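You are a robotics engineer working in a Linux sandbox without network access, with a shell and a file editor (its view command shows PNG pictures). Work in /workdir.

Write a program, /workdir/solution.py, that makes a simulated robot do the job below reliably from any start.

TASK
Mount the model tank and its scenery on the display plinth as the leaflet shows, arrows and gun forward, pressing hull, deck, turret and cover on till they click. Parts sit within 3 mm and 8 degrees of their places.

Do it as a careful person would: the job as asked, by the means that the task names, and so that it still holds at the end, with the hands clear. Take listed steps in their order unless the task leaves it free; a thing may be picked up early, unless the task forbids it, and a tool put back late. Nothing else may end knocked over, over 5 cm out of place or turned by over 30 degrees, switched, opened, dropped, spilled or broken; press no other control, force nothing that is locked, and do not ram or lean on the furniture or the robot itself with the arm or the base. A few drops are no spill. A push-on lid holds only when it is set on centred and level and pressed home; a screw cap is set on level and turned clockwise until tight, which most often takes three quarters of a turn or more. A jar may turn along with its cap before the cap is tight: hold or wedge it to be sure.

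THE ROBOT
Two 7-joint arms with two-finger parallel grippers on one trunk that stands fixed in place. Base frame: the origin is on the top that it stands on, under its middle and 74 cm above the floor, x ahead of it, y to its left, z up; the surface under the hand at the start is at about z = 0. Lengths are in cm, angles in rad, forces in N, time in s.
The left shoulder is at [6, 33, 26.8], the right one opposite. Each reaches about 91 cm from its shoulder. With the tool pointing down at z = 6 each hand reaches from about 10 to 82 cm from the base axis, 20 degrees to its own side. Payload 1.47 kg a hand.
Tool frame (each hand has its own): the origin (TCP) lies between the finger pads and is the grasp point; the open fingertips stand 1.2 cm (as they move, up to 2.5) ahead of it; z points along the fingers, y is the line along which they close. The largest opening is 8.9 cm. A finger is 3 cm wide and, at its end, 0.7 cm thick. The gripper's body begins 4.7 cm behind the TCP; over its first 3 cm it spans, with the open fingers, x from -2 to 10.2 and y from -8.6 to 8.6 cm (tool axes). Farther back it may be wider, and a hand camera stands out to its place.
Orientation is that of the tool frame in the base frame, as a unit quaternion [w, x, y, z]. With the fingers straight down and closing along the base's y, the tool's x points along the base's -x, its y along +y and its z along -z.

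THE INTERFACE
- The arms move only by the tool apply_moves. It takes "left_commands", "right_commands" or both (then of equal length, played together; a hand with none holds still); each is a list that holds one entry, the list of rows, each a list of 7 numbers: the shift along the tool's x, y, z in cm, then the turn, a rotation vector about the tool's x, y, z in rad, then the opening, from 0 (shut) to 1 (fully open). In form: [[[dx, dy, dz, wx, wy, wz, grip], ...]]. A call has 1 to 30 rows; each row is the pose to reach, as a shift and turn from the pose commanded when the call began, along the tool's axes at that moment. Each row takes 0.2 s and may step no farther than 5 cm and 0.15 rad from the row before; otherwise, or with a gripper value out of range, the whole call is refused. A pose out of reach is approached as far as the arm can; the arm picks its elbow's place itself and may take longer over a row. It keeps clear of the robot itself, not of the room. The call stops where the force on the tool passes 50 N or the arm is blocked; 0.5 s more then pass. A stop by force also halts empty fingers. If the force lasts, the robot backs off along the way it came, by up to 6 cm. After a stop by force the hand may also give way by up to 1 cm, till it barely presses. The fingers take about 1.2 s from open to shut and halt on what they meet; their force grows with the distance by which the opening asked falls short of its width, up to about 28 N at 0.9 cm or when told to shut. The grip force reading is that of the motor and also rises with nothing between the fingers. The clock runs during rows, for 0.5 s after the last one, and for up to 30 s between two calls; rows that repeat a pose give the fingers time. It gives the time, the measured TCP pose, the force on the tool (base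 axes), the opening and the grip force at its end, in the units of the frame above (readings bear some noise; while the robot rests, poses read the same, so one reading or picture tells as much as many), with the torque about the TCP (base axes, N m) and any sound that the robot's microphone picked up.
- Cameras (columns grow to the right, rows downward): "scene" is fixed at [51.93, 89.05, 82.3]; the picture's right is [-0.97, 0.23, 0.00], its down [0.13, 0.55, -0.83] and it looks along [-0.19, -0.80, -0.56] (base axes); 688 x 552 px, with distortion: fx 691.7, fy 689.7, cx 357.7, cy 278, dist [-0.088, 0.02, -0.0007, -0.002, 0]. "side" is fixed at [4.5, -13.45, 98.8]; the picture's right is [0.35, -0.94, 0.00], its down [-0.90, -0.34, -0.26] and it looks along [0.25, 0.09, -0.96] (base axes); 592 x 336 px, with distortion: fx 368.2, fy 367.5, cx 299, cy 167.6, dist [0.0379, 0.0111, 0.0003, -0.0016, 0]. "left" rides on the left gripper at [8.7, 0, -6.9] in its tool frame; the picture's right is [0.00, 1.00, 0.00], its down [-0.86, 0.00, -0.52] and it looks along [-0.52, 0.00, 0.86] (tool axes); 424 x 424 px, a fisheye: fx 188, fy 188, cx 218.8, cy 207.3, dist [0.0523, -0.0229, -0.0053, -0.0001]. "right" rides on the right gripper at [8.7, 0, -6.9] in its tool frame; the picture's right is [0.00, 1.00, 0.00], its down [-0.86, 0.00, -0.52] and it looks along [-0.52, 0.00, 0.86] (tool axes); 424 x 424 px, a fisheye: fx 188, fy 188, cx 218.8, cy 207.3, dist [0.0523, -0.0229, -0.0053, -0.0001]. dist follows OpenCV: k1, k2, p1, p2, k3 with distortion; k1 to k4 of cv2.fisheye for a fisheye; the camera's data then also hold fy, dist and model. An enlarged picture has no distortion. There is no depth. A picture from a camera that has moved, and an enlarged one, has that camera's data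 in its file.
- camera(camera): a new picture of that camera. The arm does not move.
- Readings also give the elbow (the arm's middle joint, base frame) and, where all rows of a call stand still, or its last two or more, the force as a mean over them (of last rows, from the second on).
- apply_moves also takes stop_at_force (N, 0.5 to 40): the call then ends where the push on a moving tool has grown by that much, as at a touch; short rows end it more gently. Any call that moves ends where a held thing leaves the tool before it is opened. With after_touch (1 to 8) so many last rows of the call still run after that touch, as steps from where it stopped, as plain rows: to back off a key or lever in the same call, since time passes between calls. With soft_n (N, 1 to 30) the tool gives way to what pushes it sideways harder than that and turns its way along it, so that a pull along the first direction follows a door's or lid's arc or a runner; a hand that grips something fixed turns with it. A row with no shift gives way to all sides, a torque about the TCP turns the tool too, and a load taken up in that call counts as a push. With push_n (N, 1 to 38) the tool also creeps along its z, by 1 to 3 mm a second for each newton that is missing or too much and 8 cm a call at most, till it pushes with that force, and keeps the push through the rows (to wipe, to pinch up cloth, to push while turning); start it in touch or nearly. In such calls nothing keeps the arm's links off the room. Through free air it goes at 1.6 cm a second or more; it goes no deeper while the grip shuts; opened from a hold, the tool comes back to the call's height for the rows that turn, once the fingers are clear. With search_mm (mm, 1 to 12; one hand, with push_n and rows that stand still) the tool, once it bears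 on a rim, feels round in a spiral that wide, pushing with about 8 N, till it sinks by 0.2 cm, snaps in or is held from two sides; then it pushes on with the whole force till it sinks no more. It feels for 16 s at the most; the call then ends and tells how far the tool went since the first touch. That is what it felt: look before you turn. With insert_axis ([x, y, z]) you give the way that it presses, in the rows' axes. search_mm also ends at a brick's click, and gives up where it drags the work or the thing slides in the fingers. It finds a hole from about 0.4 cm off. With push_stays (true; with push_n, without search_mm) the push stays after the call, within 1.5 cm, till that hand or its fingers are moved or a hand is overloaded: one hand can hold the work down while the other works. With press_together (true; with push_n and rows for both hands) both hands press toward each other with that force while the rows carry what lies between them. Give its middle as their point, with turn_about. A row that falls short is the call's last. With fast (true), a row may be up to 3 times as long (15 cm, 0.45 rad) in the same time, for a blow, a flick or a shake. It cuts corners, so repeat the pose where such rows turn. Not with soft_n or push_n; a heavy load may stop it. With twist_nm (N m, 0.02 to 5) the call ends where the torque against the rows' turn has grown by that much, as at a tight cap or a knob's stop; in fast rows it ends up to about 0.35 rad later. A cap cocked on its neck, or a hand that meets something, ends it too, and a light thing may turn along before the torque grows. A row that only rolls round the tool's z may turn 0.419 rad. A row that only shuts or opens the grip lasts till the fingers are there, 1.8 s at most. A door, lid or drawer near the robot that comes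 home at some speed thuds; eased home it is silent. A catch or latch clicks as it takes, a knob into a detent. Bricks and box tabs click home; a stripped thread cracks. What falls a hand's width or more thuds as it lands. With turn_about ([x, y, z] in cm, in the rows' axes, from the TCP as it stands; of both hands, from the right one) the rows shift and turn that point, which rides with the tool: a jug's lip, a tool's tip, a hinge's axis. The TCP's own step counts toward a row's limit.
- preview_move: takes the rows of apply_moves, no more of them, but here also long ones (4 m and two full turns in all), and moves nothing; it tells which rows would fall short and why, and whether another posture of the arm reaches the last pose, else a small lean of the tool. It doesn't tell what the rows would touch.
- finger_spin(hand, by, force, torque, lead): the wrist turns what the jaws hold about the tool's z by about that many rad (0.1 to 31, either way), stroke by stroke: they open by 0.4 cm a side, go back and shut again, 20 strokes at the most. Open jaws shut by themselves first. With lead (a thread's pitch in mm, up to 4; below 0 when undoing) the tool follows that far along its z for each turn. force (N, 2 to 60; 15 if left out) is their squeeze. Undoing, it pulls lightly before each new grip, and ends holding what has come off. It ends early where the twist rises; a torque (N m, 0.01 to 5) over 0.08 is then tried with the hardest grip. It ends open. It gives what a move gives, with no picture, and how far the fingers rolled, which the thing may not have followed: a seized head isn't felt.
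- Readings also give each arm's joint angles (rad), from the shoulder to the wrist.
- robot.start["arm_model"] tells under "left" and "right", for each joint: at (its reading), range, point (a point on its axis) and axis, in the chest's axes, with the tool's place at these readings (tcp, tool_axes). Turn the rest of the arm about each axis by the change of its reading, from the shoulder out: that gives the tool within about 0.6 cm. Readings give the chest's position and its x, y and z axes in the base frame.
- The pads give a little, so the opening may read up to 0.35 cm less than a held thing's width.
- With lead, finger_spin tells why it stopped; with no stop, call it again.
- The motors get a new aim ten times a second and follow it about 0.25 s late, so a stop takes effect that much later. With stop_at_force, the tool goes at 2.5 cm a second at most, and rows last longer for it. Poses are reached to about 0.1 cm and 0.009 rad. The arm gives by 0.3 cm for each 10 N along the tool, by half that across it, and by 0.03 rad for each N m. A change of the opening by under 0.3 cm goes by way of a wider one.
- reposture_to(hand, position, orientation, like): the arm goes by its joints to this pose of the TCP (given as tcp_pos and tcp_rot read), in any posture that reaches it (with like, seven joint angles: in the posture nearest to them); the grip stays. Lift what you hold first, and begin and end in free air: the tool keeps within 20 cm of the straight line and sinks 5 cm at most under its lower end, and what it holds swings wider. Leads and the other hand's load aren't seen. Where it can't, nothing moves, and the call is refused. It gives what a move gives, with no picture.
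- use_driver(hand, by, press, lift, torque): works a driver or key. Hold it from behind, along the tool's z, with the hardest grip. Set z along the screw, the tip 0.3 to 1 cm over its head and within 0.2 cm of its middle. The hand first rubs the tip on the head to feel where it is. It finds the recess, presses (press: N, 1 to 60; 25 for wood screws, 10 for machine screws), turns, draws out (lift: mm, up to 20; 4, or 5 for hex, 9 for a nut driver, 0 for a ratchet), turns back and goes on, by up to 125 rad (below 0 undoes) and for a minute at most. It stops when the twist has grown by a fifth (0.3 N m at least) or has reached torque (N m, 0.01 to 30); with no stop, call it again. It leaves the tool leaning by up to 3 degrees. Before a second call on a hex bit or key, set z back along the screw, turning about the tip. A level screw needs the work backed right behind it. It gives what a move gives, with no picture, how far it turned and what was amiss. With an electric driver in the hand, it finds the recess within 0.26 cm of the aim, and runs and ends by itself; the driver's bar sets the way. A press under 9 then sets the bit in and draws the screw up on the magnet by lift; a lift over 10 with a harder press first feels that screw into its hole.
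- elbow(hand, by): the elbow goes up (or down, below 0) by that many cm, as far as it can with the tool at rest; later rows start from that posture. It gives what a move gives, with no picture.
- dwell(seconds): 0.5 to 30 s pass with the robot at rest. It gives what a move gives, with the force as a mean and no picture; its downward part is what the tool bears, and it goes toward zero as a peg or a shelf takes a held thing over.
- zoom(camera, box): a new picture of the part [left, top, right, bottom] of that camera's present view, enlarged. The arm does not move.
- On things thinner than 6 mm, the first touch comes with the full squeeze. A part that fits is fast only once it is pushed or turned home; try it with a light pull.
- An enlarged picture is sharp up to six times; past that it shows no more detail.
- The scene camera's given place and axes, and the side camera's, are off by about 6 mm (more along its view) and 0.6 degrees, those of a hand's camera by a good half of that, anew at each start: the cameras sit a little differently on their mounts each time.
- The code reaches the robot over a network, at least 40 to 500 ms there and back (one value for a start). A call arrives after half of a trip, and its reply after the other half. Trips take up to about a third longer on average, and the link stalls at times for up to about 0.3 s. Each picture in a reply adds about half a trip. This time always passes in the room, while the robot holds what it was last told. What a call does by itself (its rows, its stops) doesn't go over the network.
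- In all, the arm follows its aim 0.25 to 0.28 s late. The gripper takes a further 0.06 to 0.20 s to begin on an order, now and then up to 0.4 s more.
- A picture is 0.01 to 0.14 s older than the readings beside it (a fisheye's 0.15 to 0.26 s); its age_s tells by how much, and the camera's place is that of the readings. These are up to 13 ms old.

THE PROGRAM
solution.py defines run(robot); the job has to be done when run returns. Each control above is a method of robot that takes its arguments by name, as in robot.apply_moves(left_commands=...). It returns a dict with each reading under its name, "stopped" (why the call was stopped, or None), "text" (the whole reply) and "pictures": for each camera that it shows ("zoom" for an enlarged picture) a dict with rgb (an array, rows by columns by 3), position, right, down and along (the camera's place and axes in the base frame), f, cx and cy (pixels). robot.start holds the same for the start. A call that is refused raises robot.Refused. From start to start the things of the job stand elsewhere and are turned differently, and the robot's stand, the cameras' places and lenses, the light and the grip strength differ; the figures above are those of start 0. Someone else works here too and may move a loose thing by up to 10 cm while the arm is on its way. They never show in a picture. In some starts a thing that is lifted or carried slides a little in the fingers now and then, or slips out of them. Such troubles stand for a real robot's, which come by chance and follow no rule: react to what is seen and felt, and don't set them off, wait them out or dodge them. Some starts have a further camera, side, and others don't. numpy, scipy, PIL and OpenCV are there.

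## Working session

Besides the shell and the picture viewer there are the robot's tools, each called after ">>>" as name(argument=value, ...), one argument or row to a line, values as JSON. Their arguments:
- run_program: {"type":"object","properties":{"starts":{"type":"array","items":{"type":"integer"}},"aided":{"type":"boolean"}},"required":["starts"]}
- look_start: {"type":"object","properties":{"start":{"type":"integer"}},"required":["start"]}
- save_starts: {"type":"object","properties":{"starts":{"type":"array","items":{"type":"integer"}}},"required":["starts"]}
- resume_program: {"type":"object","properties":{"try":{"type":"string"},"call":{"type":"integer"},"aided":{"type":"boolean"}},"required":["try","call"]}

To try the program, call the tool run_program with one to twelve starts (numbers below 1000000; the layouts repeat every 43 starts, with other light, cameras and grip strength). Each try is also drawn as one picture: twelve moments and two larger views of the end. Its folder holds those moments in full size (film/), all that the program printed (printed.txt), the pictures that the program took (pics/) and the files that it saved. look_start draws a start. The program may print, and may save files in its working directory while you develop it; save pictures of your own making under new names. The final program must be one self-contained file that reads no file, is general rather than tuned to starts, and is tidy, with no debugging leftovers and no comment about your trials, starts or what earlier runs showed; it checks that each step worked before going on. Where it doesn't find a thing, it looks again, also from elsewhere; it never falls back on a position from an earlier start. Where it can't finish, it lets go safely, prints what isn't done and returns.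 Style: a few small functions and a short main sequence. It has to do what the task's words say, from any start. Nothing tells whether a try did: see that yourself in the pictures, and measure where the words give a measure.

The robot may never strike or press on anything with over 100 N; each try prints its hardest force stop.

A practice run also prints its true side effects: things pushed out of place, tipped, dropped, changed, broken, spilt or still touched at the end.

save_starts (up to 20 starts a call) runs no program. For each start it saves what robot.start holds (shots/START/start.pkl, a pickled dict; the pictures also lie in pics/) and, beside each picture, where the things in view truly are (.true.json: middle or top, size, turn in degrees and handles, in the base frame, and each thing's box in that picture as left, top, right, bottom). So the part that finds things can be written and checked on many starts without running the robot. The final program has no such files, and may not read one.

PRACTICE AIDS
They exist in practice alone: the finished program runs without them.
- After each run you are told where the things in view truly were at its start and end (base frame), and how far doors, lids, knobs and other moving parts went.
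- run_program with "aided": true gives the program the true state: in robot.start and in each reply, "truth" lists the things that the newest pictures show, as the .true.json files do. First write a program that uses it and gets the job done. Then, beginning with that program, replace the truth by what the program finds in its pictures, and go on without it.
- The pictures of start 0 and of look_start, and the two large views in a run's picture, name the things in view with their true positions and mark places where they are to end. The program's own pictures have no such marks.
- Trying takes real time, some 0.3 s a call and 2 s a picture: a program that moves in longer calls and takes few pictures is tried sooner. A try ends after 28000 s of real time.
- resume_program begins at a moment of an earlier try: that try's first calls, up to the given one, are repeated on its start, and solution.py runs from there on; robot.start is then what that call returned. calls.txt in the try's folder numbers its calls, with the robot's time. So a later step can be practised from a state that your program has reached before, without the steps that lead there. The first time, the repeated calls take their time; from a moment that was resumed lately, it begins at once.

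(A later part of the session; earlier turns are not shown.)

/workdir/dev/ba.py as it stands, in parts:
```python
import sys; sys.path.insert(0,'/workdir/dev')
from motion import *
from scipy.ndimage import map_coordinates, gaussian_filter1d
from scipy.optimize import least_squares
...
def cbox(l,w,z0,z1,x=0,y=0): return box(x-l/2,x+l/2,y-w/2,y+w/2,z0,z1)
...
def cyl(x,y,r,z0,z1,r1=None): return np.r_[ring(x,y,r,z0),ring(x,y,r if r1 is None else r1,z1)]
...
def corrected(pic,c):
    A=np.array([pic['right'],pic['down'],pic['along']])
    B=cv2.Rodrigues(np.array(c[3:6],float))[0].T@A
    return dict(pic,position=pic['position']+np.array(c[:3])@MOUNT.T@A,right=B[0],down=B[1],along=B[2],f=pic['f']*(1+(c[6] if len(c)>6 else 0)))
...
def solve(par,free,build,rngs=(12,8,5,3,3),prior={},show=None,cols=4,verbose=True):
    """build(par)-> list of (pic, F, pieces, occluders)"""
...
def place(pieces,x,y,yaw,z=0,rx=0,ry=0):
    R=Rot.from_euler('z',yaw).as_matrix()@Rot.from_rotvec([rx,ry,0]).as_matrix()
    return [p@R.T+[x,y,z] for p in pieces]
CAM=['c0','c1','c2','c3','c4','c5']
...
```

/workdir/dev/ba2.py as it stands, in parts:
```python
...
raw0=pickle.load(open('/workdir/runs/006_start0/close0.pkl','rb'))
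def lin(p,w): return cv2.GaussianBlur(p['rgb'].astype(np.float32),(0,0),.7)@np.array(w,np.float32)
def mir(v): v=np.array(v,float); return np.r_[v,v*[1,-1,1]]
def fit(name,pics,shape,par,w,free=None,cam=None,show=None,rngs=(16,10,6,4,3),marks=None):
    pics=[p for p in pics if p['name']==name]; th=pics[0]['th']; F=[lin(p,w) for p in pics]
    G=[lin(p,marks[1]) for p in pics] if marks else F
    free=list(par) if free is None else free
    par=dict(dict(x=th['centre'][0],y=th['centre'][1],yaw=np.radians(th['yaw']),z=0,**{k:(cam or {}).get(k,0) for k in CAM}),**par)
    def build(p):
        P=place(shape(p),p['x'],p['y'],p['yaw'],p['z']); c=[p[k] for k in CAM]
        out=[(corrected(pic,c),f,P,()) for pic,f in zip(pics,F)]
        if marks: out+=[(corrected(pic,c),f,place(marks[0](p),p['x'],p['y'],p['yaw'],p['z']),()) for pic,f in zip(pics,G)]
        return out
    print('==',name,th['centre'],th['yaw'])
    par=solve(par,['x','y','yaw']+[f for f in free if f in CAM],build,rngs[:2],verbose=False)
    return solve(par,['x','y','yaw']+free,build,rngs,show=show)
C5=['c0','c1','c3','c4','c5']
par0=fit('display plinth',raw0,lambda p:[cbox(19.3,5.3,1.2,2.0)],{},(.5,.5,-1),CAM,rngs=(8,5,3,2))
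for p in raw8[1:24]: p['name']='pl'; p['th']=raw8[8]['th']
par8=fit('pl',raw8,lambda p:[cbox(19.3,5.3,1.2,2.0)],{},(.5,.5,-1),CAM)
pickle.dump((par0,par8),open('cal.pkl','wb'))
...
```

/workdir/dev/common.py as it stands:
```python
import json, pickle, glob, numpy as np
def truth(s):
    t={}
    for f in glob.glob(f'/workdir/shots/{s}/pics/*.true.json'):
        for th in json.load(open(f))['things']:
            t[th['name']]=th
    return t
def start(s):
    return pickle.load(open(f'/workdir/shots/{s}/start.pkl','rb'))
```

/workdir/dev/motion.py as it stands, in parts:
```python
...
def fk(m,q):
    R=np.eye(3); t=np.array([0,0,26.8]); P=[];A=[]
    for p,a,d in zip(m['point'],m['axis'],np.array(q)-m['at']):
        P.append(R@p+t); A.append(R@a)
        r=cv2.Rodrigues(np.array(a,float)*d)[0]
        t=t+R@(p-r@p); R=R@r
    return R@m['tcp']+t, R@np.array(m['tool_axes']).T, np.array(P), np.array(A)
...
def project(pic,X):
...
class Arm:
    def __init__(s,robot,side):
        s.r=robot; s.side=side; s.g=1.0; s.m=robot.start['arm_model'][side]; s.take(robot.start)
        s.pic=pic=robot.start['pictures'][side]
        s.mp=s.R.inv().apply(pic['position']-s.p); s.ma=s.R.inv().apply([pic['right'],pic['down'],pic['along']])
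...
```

View /workdir/dev/t.png

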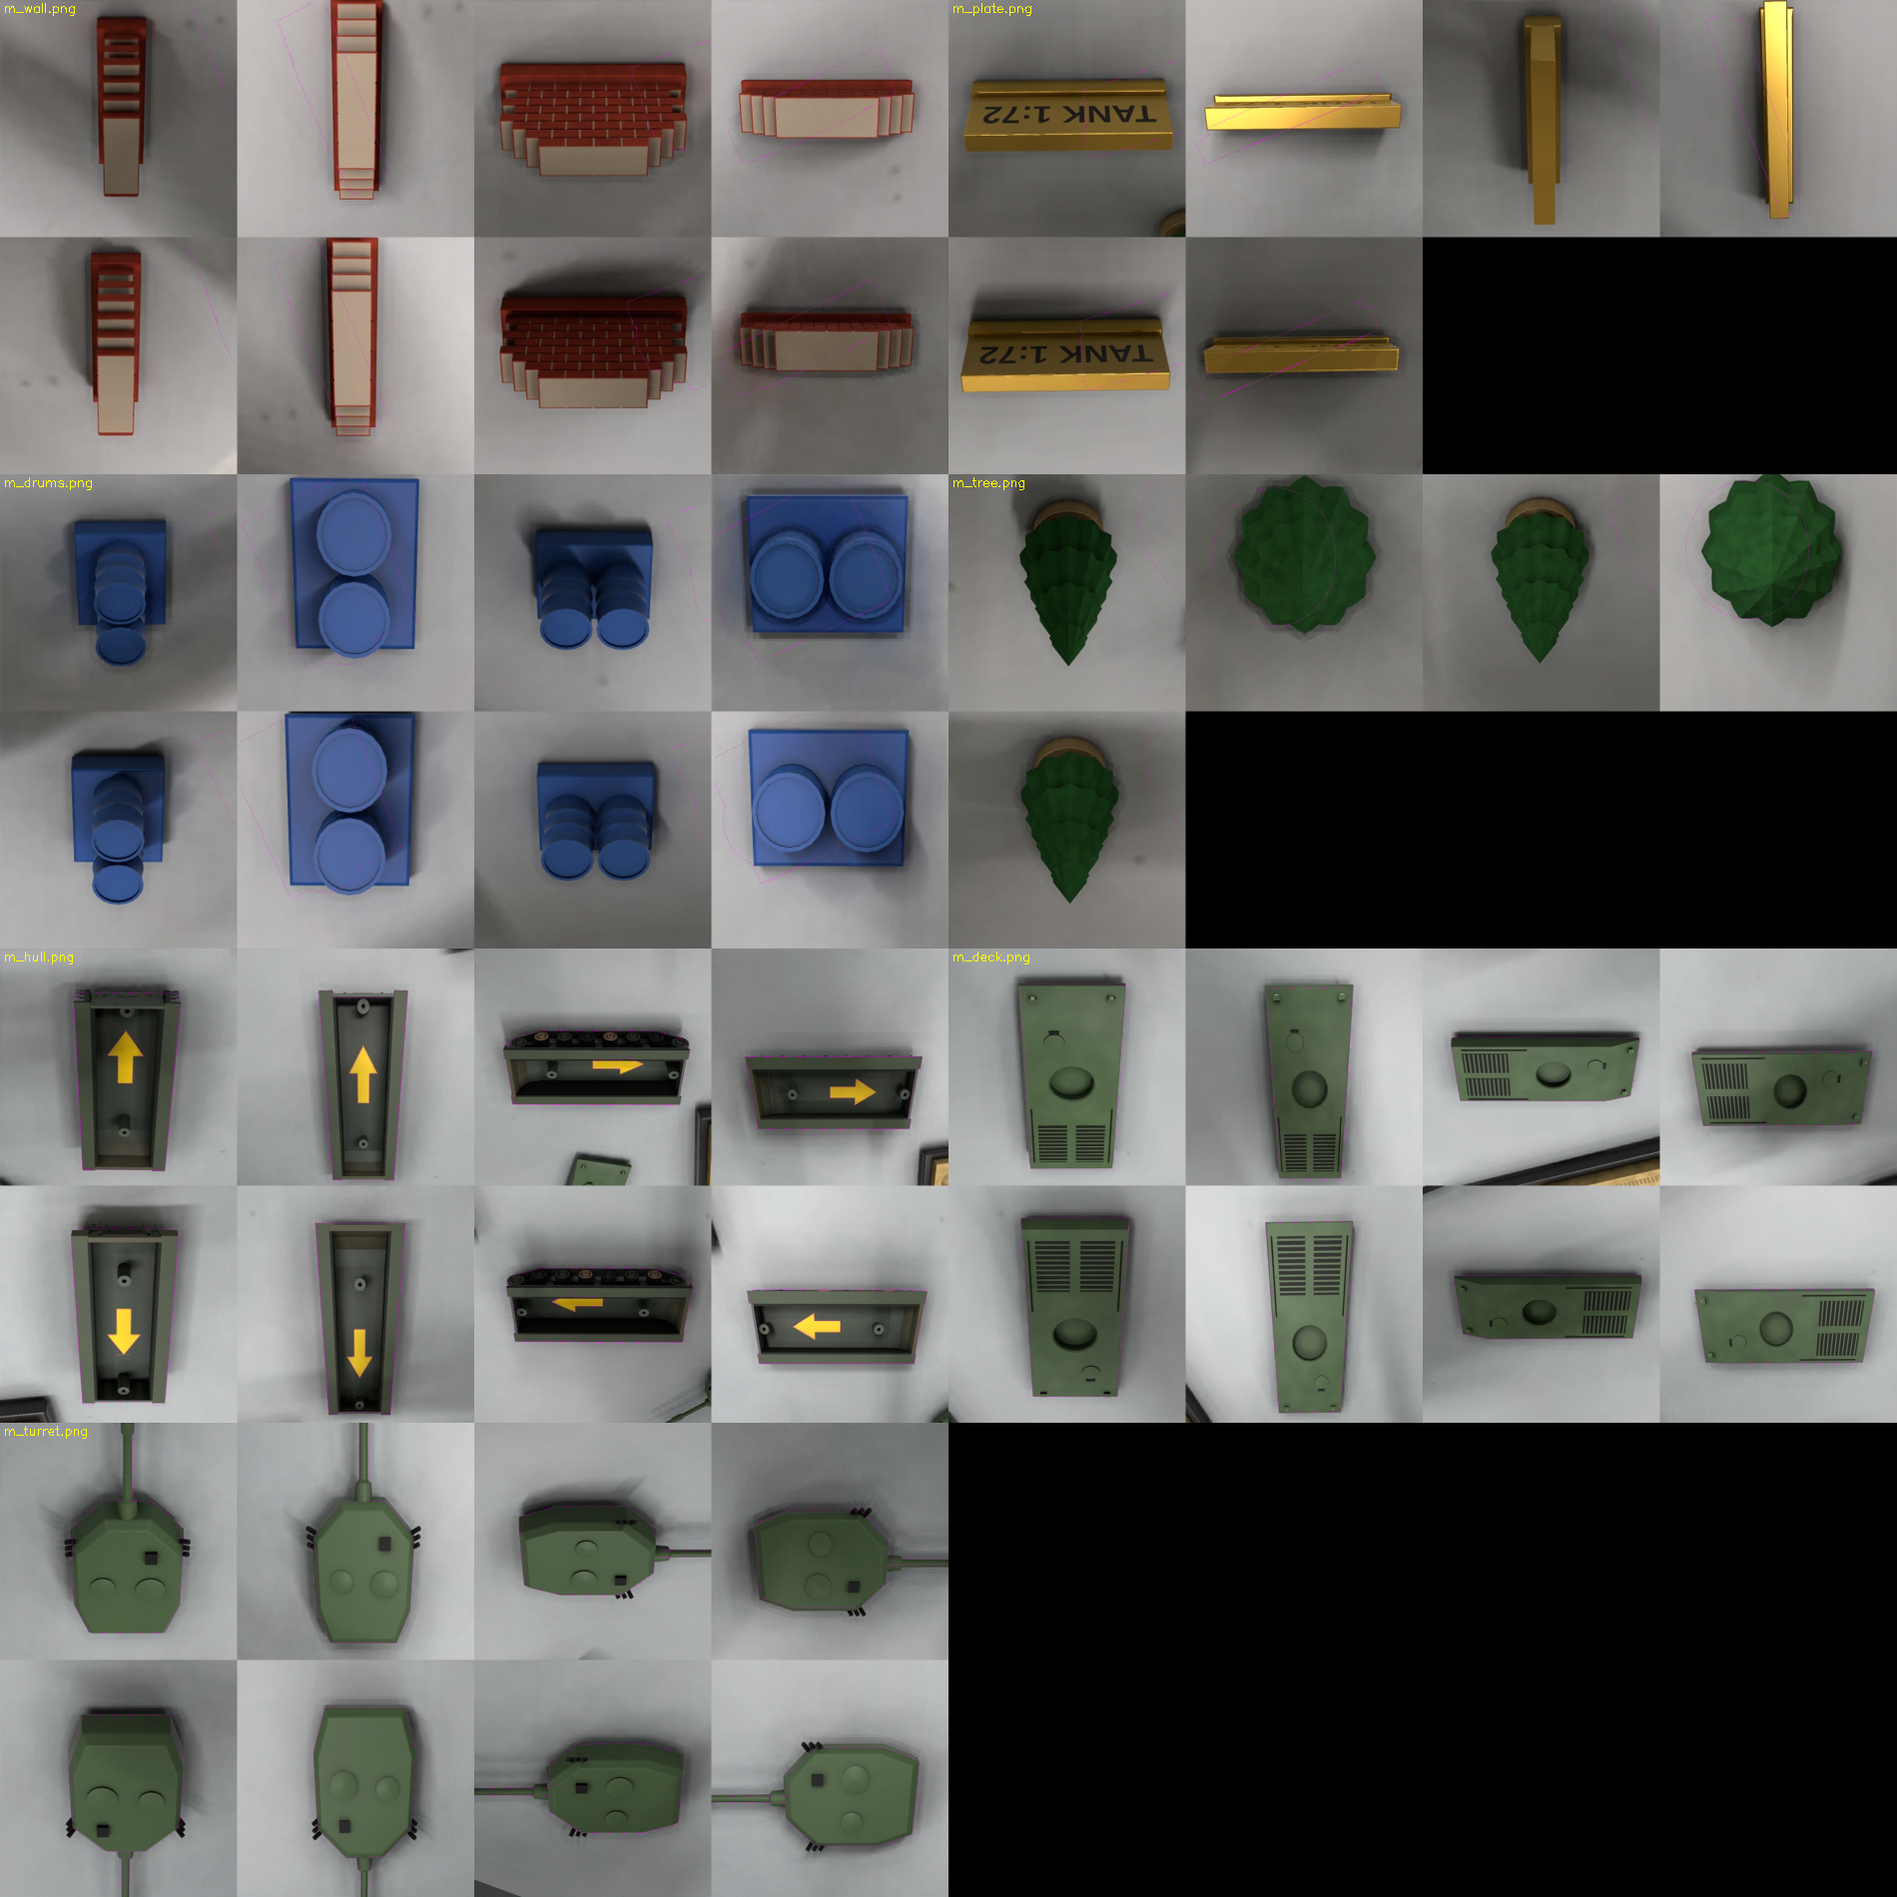

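```bash
cd /workdir/dev; python3 - <<'EOF'
s=open('ba2.py').read()
s=s.replace("cbox(19.3,5.3,1.2,2.0)],{},(.5,.5,-1),CAM,rngs=(8,5,3,2))","cbox(p['L'],p['W'],p['z0'],1.8)],dict(L=19.3,W=5.3,z0=1),(.5,.5,-1),CAM+['L','W'],rngs=(8,5,3,2))")
s=s.replace("cbox(19.3,5.3,1.2,2.0)],{},(.5,.5,-1),CAM)","cbox(p['L'],p['W'],p['z0'],1.8)],dict(L=19.3,W=5.3,z0=1,a0=-1.6,za=1.8),(.5,.5,-1),CAM+['L','W','z0','a0','za'],marks=(arrow,(.5,.5,-1)))")
a=[l for l in s.split('\n') if l.startswith('arrow=')][0]
s=s.replace(a+'\n','').replace("C5=[",a+"\nC5=[")
s=s.replace("verbose=False)","verbose=False,prior=PR)").replace("show=show)","show=show,prior=PR)").replace("def fit(","PR={k:(0,.003) for k in CAM[3:]}\ndef fit(")
s=s.replace("def lin(p,w): return cv2.GaussianBlur(p['rgb'].astype(np.float32),(0,0),.7)@","import sys\nK=float(sys.argv[1])\ndef lin(p,w): return np.log(K+cv2.GaussianBlur(p['rgb'].astype(np.float32),(0,0),.7))@")
open('ba2.py','w').write(s)
EOF
python3 ba2.py 1000 > a.txt & python3 ba2.py 30 > b.txt; wait; cat a.txt; echo; cat b.txt
```

```text
== display plinth [29.6, -13.4, 1.2] -180.0
median |res| px 0.103 [0.1, 0.19, 0.09, 0.12]
{'x': 29.5705, 'y': -13.3866, 'yaw': -3.1323, 'c0': -0.4642, 'c1': 0.0869, 'c2': 0.7247, 'c3': 0.0093, 'c4': 0.0009, 'c5': 0.0009, 'L': 18.9433, 'W': 5.2227}
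== pl [27.2 -6.6  1.2] -97.0
median |res| px 0.272 [0.39, 0.46, 0.26, 0.25, 0.12, 0.52, 0.37, 0.13, 0.25, 1.15, 0.44, 0.19, 0.2, 0.15, 0.49, 0.22, 1.06, 0.5, 0.29, 0.24, 0.23, 0.12, 0.06, 0.17, 0.23, 0.22, 1.22, 0.64, 0.19, 0.33, 0.42, 0.38, 0.52, 0.52]
{'x': 27.2472, 'y': -6.5606, 'yaw': -1.6918, 'c0': 0.0275, 'c1': -0.1554, 'c2': 0.1344, 'c3': 0.0069, 'c4': -0.0013, 'c5': 0.0003, 'L': 19.3107, 'W': 5.3069, 'z0': 1.1424, 'a0': -1.6113, 'za': 1.9001}
== miniature brick wall [33.8, 7.0, 1.2] -139.0
median |res| px 0.326 [0.4, 0.44, 0.13, 0.36, 0.43, 0.29, 2.61, 0.19]
{'x': 33.7796, 'y': 6.9845, 'yaw': -2.4265, 'z': -0.2155, 'L': 3.4483, 'W': 0.9388, 'h0': 0.054, 't': 0.7527, 'l1': 3.4896, 'h1': 1.5798, 'l2': 2.6016, 'h2': 2.0379, 'l3': 2.1292, 'h3': 2.2767, 'l4': 2.1298, 'h4': 2.2749}
== name plate [43.3, -4.6, 1.0] -153.0
median |res| px 0.14 [0.07, 0.71, 0.22, 0.57, 0.16, 0.19]
{'x': 43.1766, 'y': -4.5314, 'yaw': -2.6578, 'z': -0.1088, 'L': 4.4874, 'W': 0.7763, 'h0': 0.6205, 't': 0.4715, 'l1': 4.5874, 'h1': 1.8089}
== miniature oil drums [19.9, -2.7, 0.9] -32.0
median |res| px 0.281 [1.19, 0.8, 0.27, 0.26, 0.42, 1.34, 0.71, 0.11]
{'x': 19.8477, 'y': -2.696, 'yaw': -0.5602, 'z': -0.116, 'L': 1.9749, 'W': 1.4853, 'h0': 0.944, 'a': 0.4605, 'r': 0.4905, 'h1': 1.5719}
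== miniature fir tree [48.4, -7.3, 2.1] 88.0
median |res| px 0.517 [0.84, 0.38, 0.56, 0.35, 0.61]
{'x': 48.3307, 'y': -7.2548, 'yaw': 1.6484, 'z': 0.0342, 'r0': 0.8729, 'h0': 0.4119, 'r1': 0.9543, 'r2': 0.9435, 'r3': 0.7189, 'h1': 4.1685}
== hull [34.4, -22.9, 0.9] -15.0
median |res| px 0.443 [0.61, 0.39, 0.33, 0.61, 0.38, 0.33, 0.22, 0.6, 0.42, 0.49, 0.52, 0.57, 0.62, 0.24, 0.05, 1.1]
{'x': 34.5773, 'y': -22.8305, 'yaw': -0.2653, 'L': 4.9135, 'W': 2.0483, 'W2': 1.9341, 'h': 1.8532, 'f': -4.7187, 'b': 4.8511, 'a0': -2.7788, 'za': 0.6732}
== deck [38.7, -9.1, 0.5] 61.0
median |res| px 0.219 [1.76, 1.13, 0.29, 0.16, 0.18, 0.14, 0.29, 0.27]
{'x': 38.796, 'y': -8.9953, 'yaw': 1.0691, 'L': 4.9258, 'W': 2.0283, 'h0': 0.3893, 'f': -3.3602, 'b': 4.8445, 'w': 1.9585, 'h': 1.0407}
== turret [ 41.76506351 -32.75         0.7       ] 30.0
median |res| px 0.265 [0.25, 0.16, 0.22, 0.26, 0.58, 0.24, 0.19, 0.94]
{'x': 42.2079, 'y': -32.4763, 'yaw': 0.5241, 'L': 2.356, 'W': 1.6617, 'w0': 0.6948, 'w3': 1.2419, 'x1': -1.3382, 'x2': 1.1316, 'h0': 0.3868, 'h1': 1.1842, 'h': 1.3717, 't0': -2.2156, 'v0': 0.611, 't1': -1.169, 't2': 1.0274, 't3': 2.2739, 'V': 1.6426, 'v3': 1.2175, 'r': 0.1241, 'zg': 0.9772, 'xg': -8.1788}
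== model turret [ 45.82177437 -25.83620853   0.7       ] 40.0
median |res| px 0.368 [0.4, 0.42, 0.41, 0.14]
{'x': 45.5487, 'y': -25.8517, 'yaw': 0.7013, 'xg': -7.9578, 'zg': 0.7567, 'r': 0.1098}

== display plinth [29.6, -13.4, 1.2] -180.0
median |res| px 0.207 [0.19, 0.15, 0.23, 0.42]
{'x': 29.575, 'y': -13.3958, 'yaw': -3.1319, 'c0': -0.4458, 'c1': 0.0862, 'c2': 0.7189, 'c3': 0.0086, 'c4': 0.0006, 'c5': 0.0004, 'L': 19.0246, 'W': 5.3395}
== pl [27.2 -6.6  1.2] -97.0
median |res| px 0.347 [0.18, 0.27, 0.22, 0.38, 0.31, 0.48, 0.37, 0.23, 0.37, 0.62, 0.35, 0.29, 0.21, 0.35, 0.16, 0.32, 1.0, 0.26, 0.36, 0.32, 0.38, 0.44, 0.74, 0.15, 0.47, 0.18, 1.07, 0.98, 0.42, 0.55, 0.45, 0.27, 0.16, 0.1]
{'x': 27.2487, 'y': -6.5694, 'yaw': -1.6919, 'c0': 0.02, 'c1': -0.1321, 'c2': 0.1508, 'c3': 0.0079, 'c4': -0.0029, 'c5': -0.0003, 'L': 19.3569, 'W': 5.3436, 'z0': 1.099, 'a0': -1.6153, 'za': 1.8616}
== miniature brick wall [33.8, 7.0, 1.2] -139.0
median |res| px 0.238 [0.4, 0.06, 0.07, 0.22, 0.33, 0.33, 2.52, 0.42]
{'x': 33.7814, 'y': 6.9854, 'yaw': -2.4267, 'z': -0.2098, 'L': 3.4634, 'W': 0.9538, 'h0': -0.0046, 't': 0.7506, 'l1': 3.4768, 'h1': 1.5734, 'l2': 2.9245, 'h2': 1.8589, 'l3': 2.5857, 'h3': 2.0347, 'l4': 2.1158, 'h4': 2.2702}
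== name plate [43.3, -4.6, 1.0] -153.0
median |res| px 0.277 [0.11, 0.15, 0.25, 0.46, 1.05, 0.19]
{'x': 43.2131, 'y': -4.5274, 'yaw': -2.6593, 'z': -0.1586, 'L': 4.5058, 'W': 0.7298, 'h0': 1.4342, 't': 0.4981, 'l1': 4.6258, 'h1': 1.824}
== miniature oil drums [19.9, -2.7, 0.9] -32.0
median |res| px 0.171 [0.67, 0.32, 1.46, 0.09, 1.59, 0.12, 0.12, 0.23]
{'x': 19.8586, 'y': -2.6982, 'yaw': -0.5611, 'z': -0.2462, 'L': 1.8526, 'W': 1.4756, 'h0': 1.0453, 'a': 0.4469, 'r': 0.4813, 'h1': 1.7079}
== miniature fir tree [48.4, -7.3, 2.1] 88.0
median |res| px 0.592 [0.67, 0.61, 0.57, 0.59, 0.42]
{'x': 48.3284, 'y': -7.2579, 'yaw': 1.6491, 'z': -0.0115, 'r0': 0.8512, 'h0': 0.3997, 'r1': 0.9517, 'r2': 0.9438, 'r3': 0.7313, 'h1': 4.21}
== hull [34.4, -22.9, 0.9] -15.0
median |res| px 0.408 [0.53, 0.4, 0.45, 0.66, 0.51, 0.38, 0.27, 0.37, 0.53, 0.24, 0.16, 0.11, 0.2, 0.38, 0.57, 0.32]
{'x': 34.5714, 'y': -22.8295, 'yaw': -0.2656, 'L': 4.9047, 'W': 2.0504, 'W2': 1.9519, 'h': 1.8155, 'f': -4.6865, 'b': 4.8535, 'a0': -2.7685, 'za': 0.6505}
== deck [38.7, -9.1, 0.5] 61.0
median |res| px 0.18 [2.15, 1.2, 0.32, 0.17, 0.15, 0.13, 0.14, 0.17]
{'x': 38.7968, 'y': -8.9924, 'yaw': 1.0691, 'L': 4.9296, 'W': 2.031, 'h0': 0.3482, 'f': -3.3388, 'b': 4.8406, 'w': 1.9364, 'h': 1.012}
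== turret [ 41.76506351 -32.75         0.7       ] 30.0
median |res| px 0.311 [0.27, 0.52, 0.24, 0.16, 1.13, 0.22, 0.23, 1.18]
{'x': 42.2032, 'y': -32.4822, 'yaw': 0.5246, 'L': 2.3382, 'W': 1.6641, 'w0': 0.6844, 'w3': 1.2471, 'x1': -1.3206, 'x2': 1.1197, 'h0': 0.3455, 'h1': 1.1843, 'h': 1.3565, 't0': -2.1803, 'v0': 0.5086, 't1': -1.1957, 't2': 1.0928, 't3': 2.2484, 'V': 1.6113, 'v3': 1.2098, 'r': 0.1213, 'zg': 0.9394, 'xg': -8.082}
== model turret [ 45.82177437 -25.83620853   0.7       ] 40.0
median |res| px 0.399 [0.44, 0.52, 0.36, 0.12]
{'x': 45.5629, 'y': -25.8549, 'yaw': 0.7013, 'xg': -7.9792, 'zg': 0.7435, 'r': 0.1071}
```

```bash
cd /workdir/dev; cat > ba3.py <<'EOF'
from ba import *
import sys
K=float(sys.argv[1])
raw0=pickle.load(open('/workdir/runs/006_start0/close0.pkl','rb'))
def lin(p,w): return np.log(K+cv2.GaussianBlur(p['rgb'].astype(np.float32),(0,0),.7))@np.array(w,np.float32)
def mir(v): v=np.array(v,float); return np.r_[v,v*[1,-1,1]]
M={'display plinth':(lambda p:[cbox(19.3,5.3,p['pz']-.8,p['pz'])],(.5,.5,-1)),
'miniature brick wall':(lambda p:[cbox(p['wL'],p['wW'],0,p['wh0']),cbox(p['l1'],p['wt'],.4,p['h1']),cbox(p['l1']-p['dl'],p['wt'],.4,p['h1']+p['dh']),cbox(p['l1']-2*p['dl'],p['wt'],.4,p['h1']+2*p['dh']),cbox(p['l1']-3*p['dl'],p['wt'],.4,p['h1']+3*p['dh'])],(1,-.7,-.7)),
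'name plate':(lambda p:[cbox(p['nL'],p['nW'],0,.4),cbox(p['nl'],p['nt'],.4,p['nh'])],(.5,.5,-1.2)),
'miniature oil drums':(lambda p:[cbox(p['dL'],p['dW'],0,.4),cyl(p['a'],0,p['r'],.4,p['dh1']),cyl(-p['a'],0,p['r'],.4,p['dh1'])],(-1,-.3,1))}
par=dict(pz=1.85,wL=3.6,wW=1,wh0=.4,l1=3.5,wt=.75,h1=1.6,dl=.47,dh=.23,nL=4.6,nW=.8,nl=4.6,nt=.5,nh=1.9,dL=2,dW=1.6,a=.46,r=.44,dh1=1.8,**{k:0 for k in CAM})
shape=[k for k in par if k not in CAM]
pics=[p for p in raw0 if p['name'] in M]; poses=[]
for p in pics:
    p['F']=lin(p,M[p['name']][1]); n=p['name'][-4:]; th=p['th']
    if n+'x' not in par: par.update({n+'x':th['centre'][0]-.05,n+'y':th['centre'][1],n+'a':np.radians(th['yaw'])}); poses+=[n+'x',n+'y',n+'a']
def build(p):
    P={n:place(m[0](p),p[n[-4:]+'x'],p[n[-4:]+'y'],p[n[-4:]+'a']) for n,m in M.items()}
    return [(corrected(pic,[p[k] for k in CAM]),pic['F'],P[pic['name']],()) for pic in pics]
PR={k:(0,.003) for k in CAM[3:]}
par=solve(par,poses+CAM,build,(20,14,8),prior=PR)
par=solve(par,poses+CAM+shape,build,(6,4,3),prior=PR,show='m.png',cols=7)
pickle.dump(par,open('par0.pkl','wb'))
EOF
python3 ba3.py 200 > a.txt & python3 ba3.py 30 > b.txt; wait; cat a.txt; echo; cat b.txt
```

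```text
median |res| px 0.964 [0.28, 1.11, 0.51, 0.47, 0.74, 1.3, 1.59, 2.77, 1.46, 0.66, 1.35, 2.48, 0.47, 0.95, 0.23, 0.56, 2.29, 0.73, 1.7, 0.5, 2.74, 0.92, 1.41, 0.87, 1.32, 1.25]
{'inthx': 29.5648, 'inthy': -13.3948, 'intha': -3.1344, 'wallx': 33.7863, 'wally': 6.9919, 'walla': -2.432, 'latex': 43.2486, 'latey': -4.5498, 'latea': -2.6617, 'rumsx': 19.8561, 'rumsy': -2.6909, 'rumsa': -0.5631, 'c0': -0.4662, 'c1': 0.0289, 'c2': 0.4201, 'c3': 0.0141, 'c4': 0.0016, 'c5': 0.0043}
median |res| px 0.321 [0.21, 0.7, 0.21, 0.17, 0.27, 1.09, 0.29, 0.38, 0.33, 0.68, 0.86, 0.36, 0.38, 0.29, 0.2, 0.49, 0.22, 0.27, 1.33, 0.17, 1.15, 0.43, 0.78, 0.28, 0.3, 0.27]
{'inthx': 29.57, 'inthy': -13.4031, 'intha': -3.1336, 'wallx': 33.7848, 'wally': 6.9873, 'walla': -2.4315, 'latex': 43.2532, 'latey': -4.5468, 'latea': -2.6611, 'rumsx': 19.856, 'rumsy': -2.6931, 'rumsa': -0.5631, 'c0': -0.4398, 'c1': 0.0293, 'c2': 0.466, 'c3': 0.0118, 'c4': 0.0019, 'c5': 0.0039, 'pz': 1.8057, 'wL': 3.7148, 'wW': 1.0478, 'wh0': -0.2477, 'l1': 3.4721, 'wt': 0.6881, 'h1': 1.5552, 'dl': 0.4747, 'dh': 0.2389, 'nL': 4.5937, 'nW': 0.7977, 'nl': 4.6002, 'nt': 0.4963, 'nh': 1.7992, 'dL': 2.0022, 'dW': 1.6032, 'a': 0.4567, 'r': 0.4285, 'dh1': 1.7377}

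median |res| px 1.032 [0.92, 0.51, 0.9, 0.61, 0.93, 1.21, 1.48, 2.99, 1.34, 0.63, 2.01, 3.34, 1.0, 0.84, 0.35, 0.5, 2.35, 1.03, 1.66, 0.54, 2.77, 1.03, 1.5, 0.79, 1.4, 0.92]
{'inthx': 29.5656, 'inthy': -13.4101, 'intha': -3.1341, 'wallx': 33.7737, 'wally': 6.9802, 'walla': -2.4312, 'latex': 43.248, 'latey': -4.5499, 'latea': -2.6616, 'rumsx': 19.8559, 'rumsy': -2.6918, 'rumsa': -0.5641, 'c0': -0.4576, 'c1': 0.0361, 'c2': 0.4199, 'c3': 0.0136, 'c4': 0.0011, 'c5': 0.004}
median |res| px 0.406 [0.33, 0.94, 0.38, 0.55, 0.33, 1.17, 0.26, 0.14, 0.77, 0.51, 0.94, 0.38, 0.61, 0.26, 0.14, 0.23, 0.29, 0.41, 1.03, 0.32, 1.03, 0.48, 0.84, 0.46, 0.41, 0.27]
{'inthx': 29.5786, 'inthy': -13.4276, 'intha': -3.1329, 'wallx': 33.7797, 'wally': 6.9865, 'walla': -2.4299, 'latex': 43.2388, 'latey': -4.5559, 'latea': -2.6602, 'rumsx': 19.8556, 'rumsy': -2.6927, 'rumsa': -0.5636, 'c0': -0.4734, 'c1': 0.045, 'c2': 0.4284, 'c3': 0.0148, 'c4': 0.0007, 'c5': 0.0034, 'pz': 1.9724, 'wL': 3.6601, 'wW': 1.0277, 'wh0': -0.255, 'l1': 3.4733, 'wt': 0.6937, 'h1': 1.563, 'dl': 0.4852, 'dh': 0.2401, 'nL': 4.6234, 'nW': 0.7971, 'nl': 4.5592, 'nt': 0.4752, 'nh': 1.944, 'dL': 2.0086, 'dW': 1.6023, 'a': 0.4616, 'r': 0.4254, 'dh1': 1.7525}
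```

```bash
cd /workdir/dev; cat > sk.py <<'EOF'
from ba import *
from common import *
ims=[]
for s in (0,1,5,8,14,15,19,26,33):
    d=start(s); pic=d['pictures']['scene']; im=pic['rgb'][...,::-1].copy()
    def line(a,b,c):
        u=project(pic,np.linspace(a,b,8)); cv2.polylines(im,[u.astype(np.int32)],False,c,1)
    for h in('left','right'):
        m=d['arm_model'][h]; t,R,P,A=fk(m,m['at'])
        S=P[0];E=P[3];W=P[4]; E1=S+A[2]*((E-S)@A[2]); E2=W+A[4]*((E-W)@A[4]); W2=t+A[6]*((W-t)@A[6])
        pts=[S*[1,1,0],S,E1,E,E2,W,W2,t]
        for a,b in zip(pts,pts[1:]): line(a,b,(0,0,255))
        for p,a in((S,A[1]),(E,A[3]),(W,A[5])): line(p,p+10*a,(0,200,0))
    for z in range(0,60,10):
        line(np.array([0,0,z]),np.array([0,0,z+10]),(255,255,0)); line(np.array([0,0,z]),np.array([5,0,z]),(255,0,255))
    cv2.putText(im,str(s),(5,20),0,.7,(0,255,255)); ims.append(im)
cv2.imwrite('t.png',np.vstack([np.hstack(ims[i:i+3]) for i in (0,3,6)]))
EOF
python3 sk.py
```

```text
(no output)
```

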